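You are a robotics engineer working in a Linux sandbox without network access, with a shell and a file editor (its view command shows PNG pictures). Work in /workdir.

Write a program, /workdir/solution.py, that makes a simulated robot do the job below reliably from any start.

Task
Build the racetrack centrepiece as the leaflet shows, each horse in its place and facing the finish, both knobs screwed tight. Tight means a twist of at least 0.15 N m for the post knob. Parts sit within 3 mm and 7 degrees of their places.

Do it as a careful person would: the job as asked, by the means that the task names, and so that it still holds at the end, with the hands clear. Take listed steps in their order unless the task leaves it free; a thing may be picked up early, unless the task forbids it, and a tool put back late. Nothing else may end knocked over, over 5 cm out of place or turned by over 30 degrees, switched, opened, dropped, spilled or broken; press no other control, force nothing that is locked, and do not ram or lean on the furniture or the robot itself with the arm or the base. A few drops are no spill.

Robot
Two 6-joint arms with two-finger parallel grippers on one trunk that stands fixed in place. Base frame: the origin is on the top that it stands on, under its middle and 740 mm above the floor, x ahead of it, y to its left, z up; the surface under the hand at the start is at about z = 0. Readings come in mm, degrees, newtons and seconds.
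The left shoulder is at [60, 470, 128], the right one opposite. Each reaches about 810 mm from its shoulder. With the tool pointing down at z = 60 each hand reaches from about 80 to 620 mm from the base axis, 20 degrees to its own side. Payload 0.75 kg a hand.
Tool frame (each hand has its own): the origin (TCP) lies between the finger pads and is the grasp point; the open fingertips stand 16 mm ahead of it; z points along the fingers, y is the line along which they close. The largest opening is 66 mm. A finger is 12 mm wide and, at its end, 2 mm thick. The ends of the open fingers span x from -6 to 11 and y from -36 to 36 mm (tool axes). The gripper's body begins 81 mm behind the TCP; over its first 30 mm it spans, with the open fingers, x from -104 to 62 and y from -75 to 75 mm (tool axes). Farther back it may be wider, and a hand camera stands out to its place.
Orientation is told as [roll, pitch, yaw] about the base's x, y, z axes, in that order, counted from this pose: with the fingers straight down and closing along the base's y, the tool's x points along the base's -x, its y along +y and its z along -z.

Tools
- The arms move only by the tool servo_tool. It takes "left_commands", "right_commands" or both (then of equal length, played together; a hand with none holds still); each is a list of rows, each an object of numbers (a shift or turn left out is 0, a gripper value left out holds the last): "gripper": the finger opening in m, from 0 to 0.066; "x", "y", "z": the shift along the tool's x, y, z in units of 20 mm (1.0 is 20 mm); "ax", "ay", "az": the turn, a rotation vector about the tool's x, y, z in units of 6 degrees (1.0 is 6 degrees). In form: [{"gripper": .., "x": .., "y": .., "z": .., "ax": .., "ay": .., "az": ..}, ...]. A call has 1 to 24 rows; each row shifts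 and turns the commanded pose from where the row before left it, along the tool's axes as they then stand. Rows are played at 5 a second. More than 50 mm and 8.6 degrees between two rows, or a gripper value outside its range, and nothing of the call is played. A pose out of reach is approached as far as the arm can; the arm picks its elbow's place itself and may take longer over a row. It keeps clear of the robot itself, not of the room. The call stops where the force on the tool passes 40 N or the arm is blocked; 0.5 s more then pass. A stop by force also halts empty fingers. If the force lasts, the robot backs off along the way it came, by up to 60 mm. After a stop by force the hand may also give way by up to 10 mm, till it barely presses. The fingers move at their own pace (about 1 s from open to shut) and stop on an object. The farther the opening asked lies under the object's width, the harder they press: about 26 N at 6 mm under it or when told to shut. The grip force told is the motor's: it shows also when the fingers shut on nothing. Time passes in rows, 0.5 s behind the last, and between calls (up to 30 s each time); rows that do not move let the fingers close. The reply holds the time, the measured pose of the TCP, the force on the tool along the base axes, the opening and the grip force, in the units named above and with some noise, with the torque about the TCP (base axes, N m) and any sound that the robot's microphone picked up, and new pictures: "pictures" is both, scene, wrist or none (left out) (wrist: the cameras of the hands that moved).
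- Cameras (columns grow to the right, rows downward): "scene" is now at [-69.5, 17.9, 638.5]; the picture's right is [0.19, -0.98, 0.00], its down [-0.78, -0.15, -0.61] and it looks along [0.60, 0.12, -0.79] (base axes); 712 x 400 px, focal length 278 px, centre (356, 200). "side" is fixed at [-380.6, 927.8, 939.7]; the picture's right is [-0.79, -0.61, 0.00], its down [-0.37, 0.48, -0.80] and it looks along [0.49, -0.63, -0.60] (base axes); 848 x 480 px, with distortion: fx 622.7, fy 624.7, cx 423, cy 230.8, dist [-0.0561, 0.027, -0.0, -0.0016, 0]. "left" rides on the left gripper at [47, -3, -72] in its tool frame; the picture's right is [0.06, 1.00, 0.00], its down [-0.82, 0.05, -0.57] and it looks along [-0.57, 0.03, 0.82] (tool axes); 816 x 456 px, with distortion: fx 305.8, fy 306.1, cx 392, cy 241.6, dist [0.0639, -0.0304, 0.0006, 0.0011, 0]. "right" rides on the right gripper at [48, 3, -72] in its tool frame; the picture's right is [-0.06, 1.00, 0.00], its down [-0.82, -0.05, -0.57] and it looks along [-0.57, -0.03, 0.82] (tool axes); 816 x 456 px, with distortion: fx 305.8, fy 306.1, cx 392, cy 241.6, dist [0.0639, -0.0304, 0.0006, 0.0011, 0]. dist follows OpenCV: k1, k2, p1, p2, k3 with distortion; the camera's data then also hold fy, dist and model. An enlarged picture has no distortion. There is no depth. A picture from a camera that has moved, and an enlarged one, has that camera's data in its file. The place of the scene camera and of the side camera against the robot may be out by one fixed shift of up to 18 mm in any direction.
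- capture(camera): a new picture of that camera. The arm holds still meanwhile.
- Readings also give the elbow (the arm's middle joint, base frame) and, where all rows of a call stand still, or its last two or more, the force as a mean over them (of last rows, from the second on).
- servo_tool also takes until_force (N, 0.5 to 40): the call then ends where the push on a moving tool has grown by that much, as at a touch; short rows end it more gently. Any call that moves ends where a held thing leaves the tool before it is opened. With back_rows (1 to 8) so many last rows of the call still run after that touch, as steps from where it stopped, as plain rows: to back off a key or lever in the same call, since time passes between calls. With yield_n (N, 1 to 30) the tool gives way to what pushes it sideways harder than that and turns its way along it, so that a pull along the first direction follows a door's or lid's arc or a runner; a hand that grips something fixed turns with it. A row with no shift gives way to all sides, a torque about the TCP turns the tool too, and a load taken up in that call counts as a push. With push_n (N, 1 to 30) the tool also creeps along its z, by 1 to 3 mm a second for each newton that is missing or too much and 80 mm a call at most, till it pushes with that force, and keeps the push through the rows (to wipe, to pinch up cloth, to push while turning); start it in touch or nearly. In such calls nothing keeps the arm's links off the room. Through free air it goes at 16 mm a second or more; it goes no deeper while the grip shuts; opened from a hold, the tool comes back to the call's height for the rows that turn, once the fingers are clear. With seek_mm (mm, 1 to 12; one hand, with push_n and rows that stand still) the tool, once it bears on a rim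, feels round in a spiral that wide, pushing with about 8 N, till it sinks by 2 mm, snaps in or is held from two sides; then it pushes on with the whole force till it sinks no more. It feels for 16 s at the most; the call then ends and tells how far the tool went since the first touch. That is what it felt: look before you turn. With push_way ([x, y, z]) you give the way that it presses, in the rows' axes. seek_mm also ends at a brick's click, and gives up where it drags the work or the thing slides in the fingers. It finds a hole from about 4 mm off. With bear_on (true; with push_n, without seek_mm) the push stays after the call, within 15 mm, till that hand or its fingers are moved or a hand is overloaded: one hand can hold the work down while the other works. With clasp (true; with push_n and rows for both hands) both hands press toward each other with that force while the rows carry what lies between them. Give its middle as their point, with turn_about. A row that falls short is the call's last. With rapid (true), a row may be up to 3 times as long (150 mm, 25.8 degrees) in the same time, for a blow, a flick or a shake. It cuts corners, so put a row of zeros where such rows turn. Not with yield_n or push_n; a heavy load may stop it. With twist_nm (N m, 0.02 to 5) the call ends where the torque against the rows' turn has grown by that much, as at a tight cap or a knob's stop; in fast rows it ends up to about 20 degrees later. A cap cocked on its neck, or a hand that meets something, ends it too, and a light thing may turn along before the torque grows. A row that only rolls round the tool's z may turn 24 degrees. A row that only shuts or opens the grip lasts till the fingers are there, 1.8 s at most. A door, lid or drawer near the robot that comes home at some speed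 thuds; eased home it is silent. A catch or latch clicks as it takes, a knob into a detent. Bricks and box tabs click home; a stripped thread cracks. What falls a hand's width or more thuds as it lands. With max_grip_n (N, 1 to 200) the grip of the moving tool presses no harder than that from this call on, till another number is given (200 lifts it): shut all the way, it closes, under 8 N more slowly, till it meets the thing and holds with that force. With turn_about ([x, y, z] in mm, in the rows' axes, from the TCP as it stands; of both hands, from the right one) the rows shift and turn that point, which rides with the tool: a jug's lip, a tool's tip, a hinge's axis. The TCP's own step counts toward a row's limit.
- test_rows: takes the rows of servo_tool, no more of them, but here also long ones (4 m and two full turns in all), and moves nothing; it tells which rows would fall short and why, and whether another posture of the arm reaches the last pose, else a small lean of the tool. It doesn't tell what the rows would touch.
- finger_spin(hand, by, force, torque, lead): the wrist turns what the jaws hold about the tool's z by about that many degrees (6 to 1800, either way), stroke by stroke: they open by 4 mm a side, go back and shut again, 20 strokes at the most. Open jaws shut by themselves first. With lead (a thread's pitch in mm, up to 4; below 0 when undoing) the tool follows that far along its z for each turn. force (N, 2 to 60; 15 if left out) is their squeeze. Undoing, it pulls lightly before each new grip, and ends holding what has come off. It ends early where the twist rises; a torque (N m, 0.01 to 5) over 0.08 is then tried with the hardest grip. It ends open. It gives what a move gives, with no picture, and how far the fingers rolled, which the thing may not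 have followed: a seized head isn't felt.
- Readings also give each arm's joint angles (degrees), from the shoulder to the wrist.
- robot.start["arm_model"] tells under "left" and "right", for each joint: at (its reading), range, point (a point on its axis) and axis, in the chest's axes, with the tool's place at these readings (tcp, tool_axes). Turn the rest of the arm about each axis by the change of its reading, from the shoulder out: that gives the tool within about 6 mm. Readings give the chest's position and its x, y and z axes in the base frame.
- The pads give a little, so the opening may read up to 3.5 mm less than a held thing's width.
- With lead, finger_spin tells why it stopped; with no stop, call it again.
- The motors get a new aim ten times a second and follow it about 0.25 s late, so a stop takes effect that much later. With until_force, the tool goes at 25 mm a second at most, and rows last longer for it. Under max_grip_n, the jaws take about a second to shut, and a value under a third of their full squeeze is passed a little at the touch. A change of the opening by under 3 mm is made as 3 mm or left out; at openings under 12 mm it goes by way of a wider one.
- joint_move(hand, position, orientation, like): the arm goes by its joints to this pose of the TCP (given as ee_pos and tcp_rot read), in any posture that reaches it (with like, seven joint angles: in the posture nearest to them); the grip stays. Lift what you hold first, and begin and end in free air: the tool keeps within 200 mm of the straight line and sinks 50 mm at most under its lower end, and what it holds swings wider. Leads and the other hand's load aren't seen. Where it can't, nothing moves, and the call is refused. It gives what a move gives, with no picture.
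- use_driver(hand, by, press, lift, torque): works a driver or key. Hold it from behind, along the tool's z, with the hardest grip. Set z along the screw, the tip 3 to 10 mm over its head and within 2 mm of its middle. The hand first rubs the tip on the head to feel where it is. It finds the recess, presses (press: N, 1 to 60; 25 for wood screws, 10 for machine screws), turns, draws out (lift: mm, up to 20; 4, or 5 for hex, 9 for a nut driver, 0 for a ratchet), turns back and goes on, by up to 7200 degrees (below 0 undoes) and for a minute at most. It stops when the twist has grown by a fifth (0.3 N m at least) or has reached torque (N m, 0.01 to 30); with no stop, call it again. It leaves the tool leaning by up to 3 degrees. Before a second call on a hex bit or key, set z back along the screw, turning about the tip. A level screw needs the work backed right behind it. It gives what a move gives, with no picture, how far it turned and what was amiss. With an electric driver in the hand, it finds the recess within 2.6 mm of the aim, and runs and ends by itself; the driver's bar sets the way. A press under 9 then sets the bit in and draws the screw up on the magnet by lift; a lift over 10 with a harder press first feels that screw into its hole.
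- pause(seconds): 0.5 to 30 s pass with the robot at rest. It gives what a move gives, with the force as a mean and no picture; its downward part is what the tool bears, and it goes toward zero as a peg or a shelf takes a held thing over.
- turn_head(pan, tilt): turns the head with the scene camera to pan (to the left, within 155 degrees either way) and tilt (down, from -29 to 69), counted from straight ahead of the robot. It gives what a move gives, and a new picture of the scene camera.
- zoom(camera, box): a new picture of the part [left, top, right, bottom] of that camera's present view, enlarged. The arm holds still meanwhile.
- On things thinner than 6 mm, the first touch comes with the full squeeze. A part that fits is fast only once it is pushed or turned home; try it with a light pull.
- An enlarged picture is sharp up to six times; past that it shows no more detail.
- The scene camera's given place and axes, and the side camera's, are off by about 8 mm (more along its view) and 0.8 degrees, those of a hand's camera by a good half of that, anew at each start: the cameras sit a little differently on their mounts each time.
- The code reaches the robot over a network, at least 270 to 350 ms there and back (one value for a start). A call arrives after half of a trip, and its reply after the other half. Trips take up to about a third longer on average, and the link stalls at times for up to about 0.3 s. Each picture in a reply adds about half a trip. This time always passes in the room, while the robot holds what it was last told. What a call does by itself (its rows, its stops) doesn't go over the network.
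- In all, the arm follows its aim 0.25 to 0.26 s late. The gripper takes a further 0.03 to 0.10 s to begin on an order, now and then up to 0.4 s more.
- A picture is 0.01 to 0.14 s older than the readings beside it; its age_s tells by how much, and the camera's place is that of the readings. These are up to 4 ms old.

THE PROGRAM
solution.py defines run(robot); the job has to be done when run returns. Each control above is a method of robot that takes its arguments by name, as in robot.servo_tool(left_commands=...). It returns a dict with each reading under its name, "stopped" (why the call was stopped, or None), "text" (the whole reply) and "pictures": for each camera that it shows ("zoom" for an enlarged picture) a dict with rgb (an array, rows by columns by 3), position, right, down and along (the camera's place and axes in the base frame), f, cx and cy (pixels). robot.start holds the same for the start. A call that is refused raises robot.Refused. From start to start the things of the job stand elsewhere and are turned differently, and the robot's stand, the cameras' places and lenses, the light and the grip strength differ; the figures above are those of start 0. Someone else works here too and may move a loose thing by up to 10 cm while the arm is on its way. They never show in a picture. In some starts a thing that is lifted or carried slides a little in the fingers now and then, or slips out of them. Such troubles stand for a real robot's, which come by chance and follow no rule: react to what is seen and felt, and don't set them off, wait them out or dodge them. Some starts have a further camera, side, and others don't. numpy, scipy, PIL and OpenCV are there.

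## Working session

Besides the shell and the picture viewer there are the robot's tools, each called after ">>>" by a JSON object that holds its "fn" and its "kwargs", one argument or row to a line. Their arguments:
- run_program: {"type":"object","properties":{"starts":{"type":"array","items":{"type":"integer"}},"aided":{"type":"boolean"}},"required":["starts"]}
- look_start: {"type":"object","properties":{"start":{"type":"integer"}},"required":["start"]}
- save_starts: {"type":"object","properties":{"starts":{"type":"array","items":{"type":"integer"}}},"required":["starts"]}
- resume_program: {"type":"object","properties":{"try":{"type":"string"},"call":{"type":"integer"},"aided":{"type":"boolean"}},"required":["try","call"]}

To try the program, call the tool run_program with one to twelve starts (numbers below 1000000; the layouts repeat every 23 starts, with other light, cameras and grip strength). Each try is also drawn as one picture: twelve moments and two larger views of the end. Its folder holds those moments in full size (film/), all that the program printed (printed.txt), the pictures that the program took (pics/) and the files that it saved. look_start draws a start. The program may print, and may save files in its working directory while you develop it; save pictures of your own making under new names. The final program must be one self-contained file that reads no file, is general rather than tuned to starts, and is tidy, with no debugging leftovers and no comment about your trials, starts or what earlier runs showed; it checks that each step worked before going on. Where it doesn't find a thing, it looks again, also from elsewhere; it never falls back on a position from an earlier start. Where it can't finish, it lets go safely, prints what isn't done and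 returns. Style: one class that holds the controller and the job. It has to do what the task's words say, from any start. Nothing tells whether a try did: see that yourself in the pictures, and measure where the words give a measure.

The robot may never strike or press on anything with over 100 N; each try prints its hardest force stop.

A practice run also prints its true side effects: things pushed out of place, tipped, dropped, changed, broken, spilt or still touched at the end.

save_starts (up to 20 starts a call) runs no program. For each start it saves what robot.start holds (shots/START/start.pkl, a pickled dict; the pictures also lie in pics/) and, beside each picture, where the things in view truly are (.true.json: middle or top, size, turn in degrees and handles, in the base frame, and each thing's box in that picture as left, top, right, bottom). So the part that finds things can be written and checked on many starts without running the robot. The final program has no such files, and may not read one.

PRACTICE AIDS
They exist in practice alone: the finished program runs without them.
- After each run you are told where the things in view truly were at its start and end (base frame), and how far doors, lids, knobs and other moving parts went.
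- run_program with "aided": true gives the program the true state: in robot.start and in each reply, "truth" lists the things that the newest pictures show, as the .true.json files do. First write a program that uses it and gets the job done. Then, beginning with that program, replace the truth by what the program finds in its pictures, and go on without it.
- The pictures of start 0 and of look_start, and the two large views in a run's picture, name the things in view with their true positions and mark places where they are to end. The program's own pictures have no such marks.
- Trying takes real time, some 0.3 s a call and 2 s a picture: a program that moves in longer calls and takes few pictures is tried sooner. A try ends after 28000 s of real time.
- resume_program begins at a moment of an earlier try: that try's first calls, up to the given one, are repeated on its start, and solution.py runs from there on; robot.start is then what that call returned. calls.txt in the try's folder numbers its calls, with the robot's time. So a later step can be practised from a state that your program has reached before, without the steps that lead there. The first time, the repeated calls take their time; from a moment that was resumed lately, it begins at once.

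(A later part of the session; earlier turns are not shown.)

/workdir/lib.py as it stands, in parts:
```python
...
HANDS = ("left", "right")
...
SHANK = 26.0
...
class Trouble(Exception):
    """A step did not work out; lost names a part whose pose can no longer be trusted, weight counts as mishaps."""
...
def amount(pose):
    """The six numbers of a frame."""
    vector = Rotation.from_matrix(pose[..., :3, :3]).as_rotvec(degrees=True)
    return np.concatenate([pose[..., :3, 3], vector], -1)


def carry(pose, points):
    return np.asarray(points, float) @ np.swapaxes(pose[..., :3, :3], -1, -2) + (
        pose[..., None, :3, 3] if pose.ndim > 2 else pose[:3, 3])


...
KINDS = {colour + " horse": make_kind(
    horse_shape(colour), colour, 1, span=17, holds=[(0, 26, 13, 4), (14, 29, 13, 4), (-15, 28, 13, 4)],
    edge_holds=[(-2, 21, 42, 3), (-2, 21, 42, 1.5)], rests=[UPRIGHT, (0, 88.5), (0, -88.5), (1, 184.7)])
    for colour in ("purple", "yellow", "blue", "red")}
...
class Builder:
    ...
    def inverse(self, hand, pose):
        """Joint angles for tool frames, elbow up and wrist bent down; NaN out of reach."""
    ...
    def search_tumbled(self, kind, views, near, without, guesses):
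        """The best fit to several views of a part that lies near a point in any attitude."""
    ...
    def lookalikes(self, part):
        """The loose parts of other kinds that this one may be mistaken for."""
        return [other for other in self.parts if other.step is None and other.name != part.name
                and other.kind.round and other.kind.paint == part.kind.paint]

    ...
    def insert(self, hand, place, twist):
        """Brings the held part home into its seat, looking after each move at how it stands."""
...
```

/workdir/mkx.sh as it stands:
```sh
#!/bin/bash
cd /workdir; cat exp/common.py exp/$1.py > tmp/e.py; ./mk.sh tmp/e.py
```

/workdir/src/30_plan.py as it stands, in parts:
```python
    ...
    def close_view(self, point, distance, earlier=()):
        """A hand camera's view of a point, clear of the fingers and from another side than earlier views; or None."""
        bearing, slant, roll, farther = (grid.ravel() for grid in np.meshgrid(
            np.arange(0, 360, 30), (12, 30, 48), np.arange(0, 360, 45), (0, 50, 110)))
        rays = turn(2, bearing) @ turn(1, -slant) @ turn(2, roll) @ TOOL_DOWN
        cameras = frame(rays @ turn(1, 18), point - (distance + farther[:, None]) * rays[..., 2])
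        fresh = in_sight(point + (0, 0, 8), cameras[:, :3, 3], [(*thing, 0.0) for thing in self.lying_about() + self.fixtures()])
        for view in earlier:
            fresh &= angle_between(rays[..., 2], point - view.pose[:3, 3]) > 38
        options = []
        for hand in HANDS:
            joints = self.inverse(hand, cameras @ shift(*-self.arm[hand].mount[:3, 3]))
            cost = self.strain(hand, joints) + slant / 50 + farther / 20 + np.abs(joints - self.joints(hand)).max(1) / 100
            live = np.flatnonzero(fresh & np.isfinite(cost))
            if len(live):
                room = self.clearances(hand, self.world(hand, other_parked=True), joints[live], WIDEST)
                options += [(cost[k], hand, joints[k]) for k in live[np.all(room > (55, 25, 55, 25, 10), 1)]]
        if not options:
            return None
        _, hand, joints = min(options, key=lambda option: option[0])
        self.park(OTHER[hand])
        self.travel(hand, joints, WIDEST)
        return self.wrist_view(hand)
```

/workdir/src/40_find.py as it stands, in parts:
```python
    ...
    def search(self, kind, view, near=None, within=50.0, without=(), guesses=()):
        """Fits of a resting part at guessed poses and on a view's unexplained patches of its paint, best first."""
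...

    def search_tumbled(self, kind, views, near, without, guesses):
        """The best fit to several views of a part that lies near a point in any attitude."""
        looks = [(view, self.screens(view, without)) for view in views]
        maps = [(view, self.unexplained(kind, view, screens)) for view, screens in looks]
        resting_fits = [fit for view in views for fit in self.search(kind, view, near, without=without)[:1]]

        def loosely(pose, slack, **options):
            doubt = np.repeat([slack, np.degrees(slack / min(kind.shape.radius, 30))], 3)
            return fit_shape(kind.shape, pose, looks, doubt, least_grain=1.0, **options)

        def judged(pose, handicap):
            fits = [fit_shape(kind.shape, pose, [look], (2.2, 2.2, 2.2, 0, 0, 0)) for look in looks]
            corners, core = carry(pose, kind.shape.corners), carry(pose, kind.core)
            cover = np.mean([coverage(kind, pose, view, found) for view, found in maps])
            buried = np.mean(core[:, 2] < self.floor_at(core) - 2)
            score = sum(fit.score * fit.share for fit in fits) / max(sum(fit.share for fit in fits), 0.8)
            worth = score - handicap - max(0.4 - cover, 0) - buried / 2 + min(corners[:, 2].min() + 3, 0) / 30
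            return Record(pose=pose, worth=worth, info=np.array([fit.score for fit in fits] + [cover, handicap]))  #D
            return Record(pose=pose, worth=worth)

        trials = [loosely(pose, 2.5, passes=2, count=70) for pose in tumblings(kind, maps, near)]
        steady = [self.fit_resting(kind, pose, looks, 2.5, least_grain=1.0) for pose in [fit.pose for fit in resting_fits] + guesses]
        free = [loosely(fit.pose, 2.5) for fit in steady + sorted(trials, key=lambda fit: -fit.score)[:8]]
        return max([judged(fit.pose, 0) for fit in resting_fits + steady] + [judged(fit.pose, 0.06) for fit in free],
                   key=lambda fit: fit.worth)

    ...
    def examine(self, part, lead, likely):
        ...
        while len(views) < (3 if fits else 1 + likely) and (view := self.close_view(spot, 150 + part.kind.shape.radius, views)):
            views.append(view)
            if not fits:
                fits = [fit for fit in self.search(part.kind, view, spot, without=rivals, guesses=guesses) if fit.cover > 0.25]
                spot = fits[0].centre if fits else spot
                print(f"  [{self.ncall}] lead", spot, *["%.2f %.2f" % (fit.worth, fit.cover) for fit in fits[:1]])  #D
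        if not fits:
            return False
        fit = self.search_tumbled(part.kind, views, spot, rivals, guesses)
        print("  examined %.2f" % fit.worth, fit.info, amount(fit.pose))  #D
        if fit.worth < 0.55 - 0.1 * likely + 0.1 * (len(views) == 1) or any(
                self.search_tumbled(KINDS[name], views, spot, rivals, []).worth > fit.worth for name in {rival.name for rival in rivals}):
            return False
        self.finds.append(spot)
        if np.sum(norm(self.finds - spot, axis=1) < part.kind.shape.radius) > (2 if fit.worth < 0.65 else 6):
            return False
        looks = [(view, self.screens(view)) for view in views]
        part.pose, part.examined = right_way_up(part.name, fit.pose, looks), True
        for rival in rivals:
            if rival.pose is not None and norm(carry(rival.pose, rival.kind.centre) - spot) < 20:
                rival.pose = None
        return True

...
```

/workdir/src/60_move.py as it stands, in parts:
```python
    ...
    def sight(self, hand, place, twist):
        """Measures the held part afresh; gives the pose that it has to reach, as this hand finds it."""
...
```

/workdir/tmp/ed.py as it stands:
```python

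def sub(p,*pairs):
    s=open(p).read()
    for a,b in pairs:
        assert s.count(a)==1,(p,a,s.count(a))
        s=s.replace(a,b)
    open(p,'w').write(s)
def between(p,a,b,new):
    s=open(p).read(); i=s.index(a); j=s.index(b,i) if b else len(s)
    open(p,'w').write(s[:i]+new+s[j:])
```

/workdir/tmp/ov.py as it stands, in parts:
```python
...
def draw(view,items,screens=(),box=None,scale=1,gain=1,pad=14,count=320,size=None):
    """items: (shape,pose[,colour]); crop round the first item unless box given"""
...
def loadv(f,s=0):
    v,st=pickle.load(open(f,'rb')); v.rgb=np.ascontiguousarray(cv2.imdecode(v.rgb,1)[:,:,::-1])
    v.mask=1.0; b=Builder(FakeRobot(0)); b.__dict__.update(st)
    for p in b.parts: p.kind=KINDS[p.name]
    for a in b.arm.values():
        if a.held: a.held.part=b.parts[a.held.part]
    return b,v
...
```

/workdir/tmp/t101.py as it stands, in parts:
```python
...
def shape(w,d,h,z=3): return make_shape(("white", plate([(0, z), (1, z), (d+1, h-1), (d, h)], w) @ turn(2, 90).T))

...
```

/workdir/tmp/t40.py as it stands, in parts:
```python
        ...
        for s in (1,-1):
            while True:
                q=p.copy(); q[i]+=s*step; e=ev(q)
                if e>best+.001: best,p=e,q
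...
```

```bash
cd /workdir && cat > tmp/t125.py <<'E'
import sys,glob,re,os,time; sys.path.insert(0,'tmp')
from ov import *
np.set_printoptions(precision=2,suppress=True,linewidth=200)
# own and rival fits in an examination: run:N:name:x,y,z
rows=[]
for a in sys.argv[1:]:
    r,n,name,P=a.split(':'); F=[f for f in sorted(glob.glob(f'runs/{r}/v/*.pkl')) if int(os.path.basename(f)[:4])>=int(n)][:3]
    b,v=loadv(F[2]); part=next(p for p in b.parts if p.name==name and p.pose is None); print(a)
    vs=[loadv(f)[1] for f in F]; spot=np.array(eval(P),float); rivals=b.lookalikes(part)
    fits={k:b.search_tumbled(KINDS[k],vs,spot,rivals,[]) for k in (name,*{r.name for r in rivals})}
    for k,f in fits.items(): print('  ',k,'%.2f'%f.worth,f.info,amount(f.pose),'low %.1f'%carry(f.pose,KINDS[k].shape.corners)[:,2].min())
    ims=[draw(v,[(KINDS[k].shape,f.pose,c) for (k,f),c in zip(fits.items(),((255,255,0),(0,0,255)))],size=(300,300)) for v in vs]
    rows.append(np.hstack([np.pad(i,((0,301-i.shape[0]),(0,301-i.shape[1]),(0,0))) for i in ims]))
cv2.imwrite('tmp/a.png',np.vstack(rows))
E
rm -f tmp/a.png; python3 tmp/t125.py 035_start1012:506:trophy:660,390,24 035_start1012:772:trophy:660,390,24
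```

```text
035_start1012:506:trophy:660,390,24
   trophy 0.71 [0.36 0.9  0.87 0.91 0.  ] [659.61 390.1   -1.66   0.     0.     0.  ] low -1.7
   knob 0.81 [0.82 0.82 0.79 0.89 0.  ] [623.19 418.3   11.17 -51.52  82.2   48.89] low -2.3
035_start1012:772:trophy:660,390,24
   trophy 0.81 [0.75 0.83 0.89 0.91 0.  ] [661.72 386.87  -2.88   0.     0.    14.29] low -2.9
   knob 0.81 [0.82 0.79 0.82 0.88 0.  ] [622.2  418.71  11.2  -50.73  82.54  48.14] low -2.3
```

View /workdir/tmp/a.png

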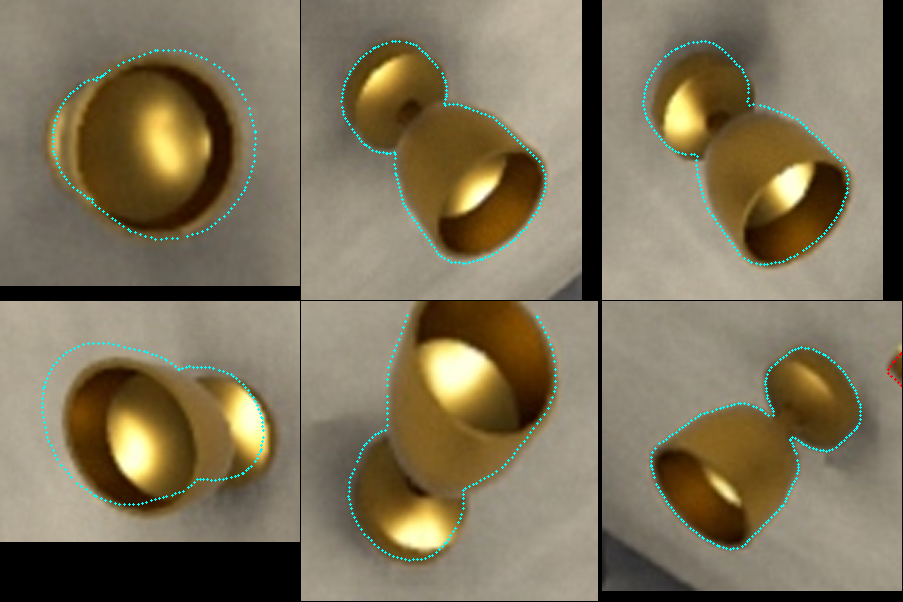

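```bash
cd /workdir && cat > tmp/e1.py <<'E'
from ed import *
sub('src/40_find.py',
("def search_tumbled(self, kind, views, near, without, guesses):","def search_tumbled(self, kind, views, near, within, without, guesses):"),
("for fit in self.search(kind, view, near, without=without)[:1]]","for fit in self.search(kind, view, near, within, without)[:1]]"),
("            return Record(pose=pose, worth=worth, info=","            return Record(pose=pose, centre=core.mean(0), worth=worth, info="),
("            return Record(pose=pose, worth=worth)\n","            return Record(pose=pose, centre=core.mean(0), worth=worth)\n"),
("fit = self.search_tumbled(part.kind, views, spot, rivals, guesses)","fit = self.search_tumbled(part.kind, views, spot, 50, rivals, guesses)"),
("""        if fit.worth < 0.55 - 0.1 * likely + 0.1 * (len(views) == 1) or any(
                self.search_tumbled(KINDS[name], views, spot, rivals, []).worth > fit.worth for name in {rival.name for rival in rivals}):
            return False
        self.finds.append(spot)
        if np.sum(norm(self.finds - spot, axis=1)""","""        if fit.worth < 0.55 - 0.1 * likely + 0.1 * (len(views) == 1):
            return False
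        others = [self.search_tumbled(KINDS[name], views, fit.centre, 20, rivals, []) for name in {rival.name for rival in rivals}]
        print("  rivals", *["%.2f %s" % (other.worth, other.centre) for other in others])  #D
        if any(other.worth > fit.worth and norm(other.centre - fit.centre) < 22 for other in others):
            return False
        self.finds.append(fit.centre)
        if np.sum(norm(self.finds - fit.centre, axis=1)"""),
("norm(carry(rival.pose, rival.kind.centre) - spot) < 20","norm(carry(rival.pose, rival.kind.centre) - fit.centre) < 20"))
sub('src/30_plan.py',
("""        options = []
        for hand in HANDS:
            joints = self.inverse(hand, cameras @""","""        x, y = cameras[:, :2, 3].T
        options = []
        for hand in HANDS:
            off_trunk = (np.hypot(x, y) > 170) & ((x > 100) | (y * self.arm[hand].shoulder[1] > 0))
            joints = self.inverse(hand, cameras @"""),
("live = np.flatnonzero(fresh & np.isfinite(cost))","live = np.flatnonzero(fresh & off_trunk & np.isfinite(cost))"))
E
python3 tmp/e1.py && ./mkx.sh e9 && python3 tmp/t115.py 035_start1012:506:trophy:660,390,24 035_start1012:772:trophy:619,428,24 035_start1012:530:trophy:619,428,24 | cut -c1-150; grep -lE "TROUBLE the (knob|trophy) (is not where|slipped)" runs/03[0-5]*/log.txt | tr '\n' ' '
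```

```text
035_start1012:506:trophy:660,390,24
  [506] lead [660.7  389.77  23.95] 0.47 0.93
  examined 0.71 [0.36 0.9  0.87 0.91 0.  ] [659.61 390.1   -1.66   0.     0.     0.  ]
  rivals 0.55 [658.71 390.29  31.84]
True
035_start1012:772:trophy:619,428,24
  [772] lead [659.18 389.94  22.27] 0.69 0.90
  examined 0.81 [0.75 0.83 0.89 0.9  0.  ] [661.76 386.84  -2.91   0.     0.    14.29]
  rivals 0.53 [659.23 388.61  31.56]
True
035_start1012:530:trophy:619,428,24
  [530] lead [658.92 389.83  24.76] 0.71 0.88
  examined 0.84 [0.79 0.82 0.89 0.9  0.  ] [660.68 388.01  -1.71   0.     0.     0.  ]
  rivals 0.53 [663.73 384.96  27.08]
True
runs/030_start53/log.txt runs/030_start54/log.txt runs/030_start55/log.txt runs/030_start69/log.txt runs/031_start92/log.txt runs/031_start97/log.txt runs/032_start103/log.txt runs/032_start13/log.txt runs/032_start14/log.txt runs/032_start21/log.txt runs/033_start18/log.txt runs/033_start38/log.txt runs/033_start41/log.txt runs/034_start62/log.txt runs/034_start70/log.txt runs/034_start77/log.txt runs/035_start1012/log.txt runs/035_start1015/log.txt runs/035_start1022/log.txt runs/035_start1023/log.txt runs/035_start1030/log.txt 
```

```bash
cd /workdir && awk '/\[939\] MOVE/,/\[1055\] PICK/' runs/035_start1012/log.txt | grep -E "OFF|dip|held|TROUBLE|put|push|press|board|draw" | cut -c1-120; ls runs/035_start1012/v | awk -F_ '($1>=944 && $1<=966)' | tr '\n' ' '; cat tmp/t15.py
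```

```text
  board 0.77 [-0.01  0.16  0.    0.    0.    0.03]
  held 0.70 [(174, 0.44), (111, 0.54), (226, 0.96)] [ 0.46  0.18 -6.12 -0.25  0.37  0.72]
  [945] OFF miss 2.79 height 52.19 [-2.26  0.38 50.84  0.18  0.91 -0.8 ]
  dip [-0.28  0.33 31.95] [4.5, 6.2, 2.4]
  held 0.70 [(164, 0.46), (108, 0.53), (226, 0.97)] [-0.36  0.25  0.01  0.21  0.14  0.19]
  [950] OFF miss 0.65 height 31.72 [-0.22 -0.36 31.65  0.14  0.05 -0.19]
  dip [ 0.79  1.02 24.4 ] [1.0, 3.1, 8.6]
  held 0.68 [(177, 0.4), (107, 0.55), (224, 0.97)] [ 1.05 -0.22 -1.58 -0.08 -4.43 -0.12]
  [958] OFF miss 1.43 height 32.90 [ 0.46  1.05 26.    0.44 -4.66  0.26]
  dip [ 0.29  0.19 25.65] [2.2, 5.3, 8.4]
  held 0.75 [(151, 0.51), (113, 0.54), (223, 0.98)] [ 0.27 -0.14 -0.28 -0.7  -4.58 -0.27]
  [963] OFF miss 1.12 height 32.65 [ 0.56  0.63 25.73  0.99 -4.67  0.35]
  dip [-0.4   1.67 25.12] [2.9, 4.4, 15.8]
  held 0.79 [(137, 0.58), (115, 0.6), (223, 0.98)] [-0.4  -0.15 -0.18  0.28 -4.69 -0.15]
  [968] OFF miss 1.60 height 32.12 [ 0.25  1.49 25.1   0.38 -4.74  0.08]
  dip [-0.62  0.1  23.94] [-3.4, -2.6, 6.1]
  draw 31.2 29.2
[972] TROUBLE the banner does not go in
  board 0.77 [-0.04  0.08  0.    0.    0.    0.01]
  board 0.77 [ 0.02 -0.01  0.    0.    0.    0.  ]
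  held 0.72 [(134, 0.52), (117, 0.6), (222, 0.89)] [-0.99 -0.05  1.97  0.21 -4.35  0.02]
  [984] OFF miss 2.51 height 48.80 [ 2.26  0.55 42.53 -0.36 -4.23  0.17]
  draw 2.7 7.3
  dip [ 0.13  0.63 33.74] [6.1, 7.4, 3.2]
  held 0.73 [(134, 0.58), (118, 0.55), (222, 0.92)] [ 0.27  0.23  0.03 -0.69  0.26 -0.15]
  [991] OFF miss 1.34 height 33.52 [ 0.29  1.03 33.37  0.92  0.1  -0.2 ]
  draw 5.8 4.5
  dip [-0.77  0.03 32.41] [7.3, 8.2, 4.5]
  held 0.71 [(133, 0.57), (115, 0.47), (220, 0.91)] [-0.08 -0.2  -1.5   0.05  1.08 -0.09]
  [999] OFF miss 0.54 height 35.37 [-0.49 -0.16 33.93  0.29  0.97  0.08]
  draw 6.5 4.6
  dip [-0.24  0.29 30.44] [4.1, 6.2, 3.6]
  held 0.74 [(139, 0.66), (117, 0.58), (223, 0.87)] [-0.45 -0.19  1.06  0.47  2.55 -0.1 ]
  [1008] OFF miss 0.37 height 33.26 [-0.19 -0.27 29.33 -0.37  2.65  0.06]
  draw 13.6 11.6
  dip [ 0.08 -0.48 28.84] [7.7, 7.9, 1.4]
  held 0.76 [(134, 0.51), (117, 0.6), (224, 0.96)] [ 0.84  0.34  0.81  0.55 -0.04  0.53]
  [1014] OFF miss 1.01 height 28.43 [-0.89 -0.18 28.28 -0.87  0.11 -0.21]
  dip [-0.21 -0.89 19.52] [6.8, 9.1, 1.0]
  draw 24.8 25.4
[1018] TROUBLE the banner does not go in
  board 0.77 [-0.03 -0.02  0.    0.    0.    0.  ]
  board 0.77 [-0.01  0.    0.    0.    0.   -0.  ]
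  held 0.77 [(141, 0.56), (116, 0.6), (224, 0.97)] [ 0.41 -0.22  0.06 -0.06 -0.06 -0.19]
  [1030] OFF miss 1.03 height 44.73 [ 0.05  0.99 44.4   0.01  0.22  0.02]
  dip [-0.59 -0.33 31.21] [6.5, 7.9, 2.3]
  held 0.74 [(132, 0.49), (117, 0.53), (224, 0.96)] [-0.05  0.33 -0.12 -0.07  0.12  0.29]
  [1036] OFF miss 0.65 height 31.79 [-0.52 -0.34 31.41  0.05  0.25 -0.05]
  dip [ 0.87  0.49 24.03] [3.0, 4.0, 10.5]
  held 0.75 [(154, 0.55), (117, 0.54), (225, 0.96)] [ 0.98 -0.31 -0.03 -0.21  4.92 -0.24]
  [1041] OFF miss 0.92 height 31.70 [-0.48  0.15 24.6   0.55  4.79  0.2 ]
  dip [ 0.25 -0.21 21.08] [6.3, 7.8, 0.5]
  held 0.87 [(162, 0.89), (120, 0.7), (238, 0.97)] [-0.86  0.65  5.78 -0.84  3.46 -0.37]
  [1046] OFF miss 0.59 height 20.56 [-0.02  0.25 15.32  0.86  3.54  0.18]
  push [ 0.28 -0.35  0.37] [4.5, 6.7, 1.7]
  held 0.90 [(155, 0.88), (109, 0.86), (205, 0.96)] [-0.2  -0.3   0.11  0.77 -0.23 -0.12]
  [1050] OFF miss 1.26 height 0.40 [ 0.89 -0.4   0.16 -0.49 -0.16  0.32]
  put 0.85 [(185, 0.92), (183, 0.68), (239, 0.96)] [ 0.74 -0.23 -0.1   0.36  0.05  0.22]
0944_zscene.pkl 0945_zleft.pkl 0948_right.pkl 0949_zscene.pkl 0950_zleft.pkl 0956_right.pkl 0957_zscene.pkl 0958_zleft.pkl 0961_right.pkl 0962_zscene.pkl 0963_zleft.pkl 0966_right.pkl import sys,glob; sys.path.insert(0,'tmp')
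from ov import *
ims=[]
for a in sys.argv[1:]:
    run,n=a.split(':'); f=glob.glob(f'runs/{run}/v/{int(n):04d}_*.pkl')[0]
    b,v=loadv(f); H,W=v.rgb.shape[:2]
    it=[(MOUTHS,b.board)]+[(a.held.part.kind.shape,b.tool(h)@a.held.in_hand,(0,255,255),1) for h,a in b.arm.items() if a.held]
    it+=[(p.kind.shape,p.pose,(255,0,255),1) for p in b.parts if p.pose is not None and not any(a.held and a.held.part is p for a in b.arm.values()) and carry(inv(v.pose),p.pose[:3,3])[2]>30]
    ims.append(draw(v,it,b.screens(v),box=np.array([0,0,W,H]),size=(660,370),count=200))
mont(ims,'tmp/a.png',min(3,len(ims)))
```

```bash
cd /workdir && wc -l src/*.py && grep -n "def insert" -A110 src/60_move.py
```

```text
    73 src/00_head.py
   142 src/01_geom.py
   263 src/02_shapes.py
   298 src/03_vision.py
   258 src/10_core.py
   195 src/20_calib.py
   155 src/30_plan.py
   264 src/40_find.py
   190 src/50_hold.py
   404 src/60_move.py
    84 src/65_screw.py
   149 src/70_job.py
     4 src/99_run.py
  2479 total
307:    def insert(self, hand, place, twist):
308-        """Brings the held part home into its seat, looking after each move at how it stands."""
309-        held = self.arm[hand].held
310-        home = 1.2 + THREAD * place.screwed
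311-        snug, banner, planned = held.part.kind.snug, held.part.name == "banner", held.in_hand
312-        dips = pushes = 0
313-        while dips < (5 if banner else 12):
314-            target = self.sight(hand, place, twist)
315-            miss, lowest, height = self.feet_off(hand, target)
316-            print("  [%d] OFF miss %.2f height %.2f" % (self.ncall, miss, height), amount(inv(target) @ self.tool(hand) @ held.in_hand))  #D
317-            entry = 0.4 if snug and miss < 1.2 and not pushes else 2
318-            high, astray = height > max(place.lift - entry, home), miss > (6 if height < home else 3)
319-            if snug and pushes and astray and not high:  # The fingers have slid, and a pull would lift the board.
320-                return
321-            outside = high or astray
322-            if outside or banner and height > SHANK - 1.5:
323-                if norm(amount(inv(planned) @ held.in_hand)) > 20:
324-                    raise Trouble(f"the {held.part.name} has shifted in the fingers")
325-                if outside and lowest < place.lift + 2:
326-                    self.draw_out(hand, place.lift + 4 - lowest)
327-                self.dip(hand, target, place.lift if outside else SHANK, dips)
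328-                dips, pushes = dips + 1, 0
329-            elif height < home or pushes == 4:
330-                return
331-            elif pushes or snug:
332-                pushes += 1
333-                tool = target @ inv(held.in_hand)
334-                askew = angle_between((self.tool(hand) @ held.in_hand)[:3, 2], target[:3, 2]) > 4
335-                if snug and askew and self.has_room(hand, held.part, tool[None], held.width)[0]:
336-                    self.nudge(hand, shift(z=height) @ tool)
337-                self.press(hand, 4 * pushes + 7 * snug, height)
338-            else:
339-                pushes += 1
340-                self.glide(hand, shift(z=-2.5) @ target @ inv(held.in_hand), speed=5, rest=1)
341-                print("  push", (self.tool(hand) @ held.in_hand - target)[:3, 3], self.reading[hand + "_force"])  #D
342-        raise Trouble(f"the {held.part.name} does not go in")
343-
344-    def release(self, hand, opening, distance=APPROACH):
345-        self.arm[hand].held = None
346-        self.grip(hand, opening)
347-        self.back_off(hand, distance, rest=1)
348-
349-    def check_seat(self, hand, part, place, pose, tolerance):
350-        """Looks whether a part that a hand has just left stands in a pose."""
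351-        part.pose = pose
352-        views, error = self.views_round(hand, carry(pose, part.kind.shape.corners), place)
353-        looks = [(view, self.screens(view, [part])) for view in views]
354-        fit = fit_shape(part.kind.shape, error @ pose, looks, (1.5, 1.5, 2, 2, 2, 1.5), passes=4)
355-        off = amount(inv(error @ pose) @ fit.pose)
356-        print("  put %.2f" % fit.score, fit.scores, off)  #D
357-        if fit.score < 0.4 or (place.plugged and (norm(off[:2]) > 4 or off[2] > tolerance or norm(off[3:5]) > 6)):
358-            raise Trouble(f"the {part.name} does not sit", lost=part)
359-        part.plugged = place.plugged
360-        if part.name == "banner" and place.plugged:
361-            part.pose = inv(error) @ fit.pose
362-
363-    def put(self, hand, place, twist):
364-        """Sets the held part at a place and checks that it sits there."""
365-        held = self.arm[hand].held
366-        part = held.part
367-        self.follow_board()
368-        above = self.inverse(hand, shift(z=place.lift + HOVER) @ self.pose_of(place) @ twist @ inv(held.in_hand))
369-        miss, _, height = self.feet_off(hand, self.pose_of(place) @ twist)
370-        if miss > 6 or height > place.lift:
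371-            self.travel(hand, above)
372-        if place.plugged:
373-            try:
374-                self.insert(hand, place, twist)
375-            except Trouble:
376-                self.draw_out(hand, (self.forward(hand, above) - self.tool(hand))[2, 3])
377-                raise
378-        else:
379-            self.glide(hand, shift(z=-2) @ self.sight(hand, place, twist) @ inv(held.in_hand), speed=5, rest=1)
380-        if place.screwed:
381-            self.catch_thread(hand)
382-        opening = self.opening_for(hand, part, self.tool(hand), held.width) - 4
383-        self.release(hand, opening, KNOB_APPROACH if place.screwed else APPROACH)
384-        self.check_seat(hand, part, place, shift(z=(THREAD - 0.5) * place.screwed) @ self.pose_of(place) @ twist, 2.2 + place.screwed)
385-
386-    def lay_down(self, hand):
387-        """Lays the held part on a free spot of the table, as nearly as can be in a way in which it rests."""
388-        held = self.arm[hand].held
389-        part, kind = held.part, held.part.kind
390-        tilts = np.arange(-40, 41, 5)
391-        attitudes = turn(1, tilts) @ TOOL_DOWN @ held.in_hand[:3, :3]
392-        ups = (np.array(kind.rests)[:, None] @ kind.symmetry[:, :3, :3])[:, :, 2].reshape(-1, 3)
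393-        attitude = attitudes[np.argmin(angle_between(attitudes[:, None, 2], ups).min(1) + np.abs(tilts) / 2)]
394-        tools = np.array([place.pose for place in self.table_spots(part, attitude, range(0, 360, 30))]) @ inv(held.in_hand)
395-        tools = shift(z=max(3 - carry(tools[0], fingers(held.width + 12).corners)[:, 2].min(), 0)) @ tools
396-        costs = self.hold_costs(hand, self.world(hand), tools, np.full(len(tools), held.width), 0, 0.7)
397-        if np.isinf(costs.min()):
398-            raise Trouble(f"there is no room to lay the {part.name} down")
399-        tool = tools[costs.argmin()]
400-        print(f"[{self.ncall}] LAY DOWN", hand, amount(tool))  #D
401-        self.travel(hand, self.inverse(hand, shift(z=HOVER) @ tool))
402-        self.glide(hand, tool, speed=5, rest=1)
403-        part.last = tool @ held.in_hand
404-        self.release(hand, held.width + 20)
```

```bash
cd /workdir && cat tmp/ed.py && cat > tmp/e1.py <<'EOF'
from ed import *
sub("src/60_move.py",
("""        while dips < (5 if banner else 12):
            target = self.sight(hand, place, twist)""",
"""        while True:
            target = self.sight(hand, place, twist)"""),
("""            if outside or banner and height > SHANK - 1.5:
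                if norm(""",
"""            if outside or banner and height > SHANK - 1.5:
                if dips == (5 if banner else 12):
                    raise Trouble(f"the {held.part.name} does not go in")
                if norm("""),
("""  #D
        raise Trouble(f"the {held.part.name} does not go in")
""",
"""  #D
"""))
EOF
python3 tmp/e1.py && sed -n 305,345p src/60_move.py && cat mk.sh mkx.sh
```

```text
def sub(p,*pairs):
    s=open(p).read()
    for a,b in pairs:
        assert s.count(a)==1,(p,a,s.count(a))
        s=s.replace(a,b)
    open(p,'w').write(s)
def between(p,a,b,new):
    s=open(p).read(); i=s.index(a); j=s.index(b,i) if b else len(s)
    open(p,'w').write(s[:i]+new+s[j:])
            raise Trouble(f"the {held.part.name} sticks", lost=held.part)

    def insert(self, hand, place, twist):
        """Brings the held part home into its seat, looking after each move at how it stands."""
        held = self.arm[hand].held
        home = 1.2 + THREAD * place.screwed
        snug, banner, planned = held.part.kind.snug, held.part.name == "banner", held.in_hand
        dips = pushes = 0
        while True:
            target = self.sight(hand, place, twist)
            miss, lowest, height = self.feet_off(hand, target)
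            print("  [%d] OFF miss %.2f height %.2f" % (self.ncall, miss, height), amount(inv(target) @ self.tool(hand) @ held.in_hand))  #D
            entry = 0.4 if snug and miss < 1.2 and not pushes else 2
            high, astray = height > max(place.lift - entry, home), miss > (6 if height < home else 3)
            if snug and pushes and astray and not high:  # The fingers have slid, and a pull would lift the board.
                return
            outside = high or astray
            if outside or banner and height > SHANK - 1.5:
                if dips == (5 if banner else 12):
                    raise Trouble(f"the {held.part.name} does not go in")
                if norm(amount(inv(planned) @ held.in_hand)) > 20:
                    raise Trouble(f"the {held.part.name} has shifted in the fingers")
                if outside and lowest < place.lift + 2:
                    self.draw_out(hand, place.lift + 4 - lowest)
                self.dip(hand, target, place.lift if outside else SHANK, dips)
                dips, pushes = dips + 1, 0
            elif height < home or pushes == 4:
                return
            elif pushes or snug:
                pushes += 1
                tool = target @ inv(held.in_hand)
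                askew = angle_between((self.tool(hand) @ held.in_hand)[:3, 2], target[:3, 2]) > 4
                if snug and askew and self.has_room(hand, held.part, tool[None], held.width)[0]:
                    self.nudge(hand, shift(z=height) @ tool)
                self.press(hand, 4 * pushes + 7 * snug, height)
            else:
                pushes += 1
                self.glide(hand, shift(z=-2.5) @ target @ inv(held.in_hand), speed=5, rest=1)
                print("  push", (self.tool(hand) @ held.in_hand - target)[:3, 3], self.reading[hand + "_force"])  #D

    def release(self, hand, opening, distance=APPROACH):
#!/bin/bash
cd /workdir
cat $(ls src/*.py | grep -v 99_) > lib.py
if [ -z "$1" ]; then cat src/*.py | grep -v '#D$' > solution.py; else cat lib.py dev.py $1 > solution.py; fi
python3 -m py_compile solution.py
#!/bin/bash
cd /workdir; cat exp/common.py exp/$1.py > tmp/e.py; ./mk.sh tmp/e.py
```

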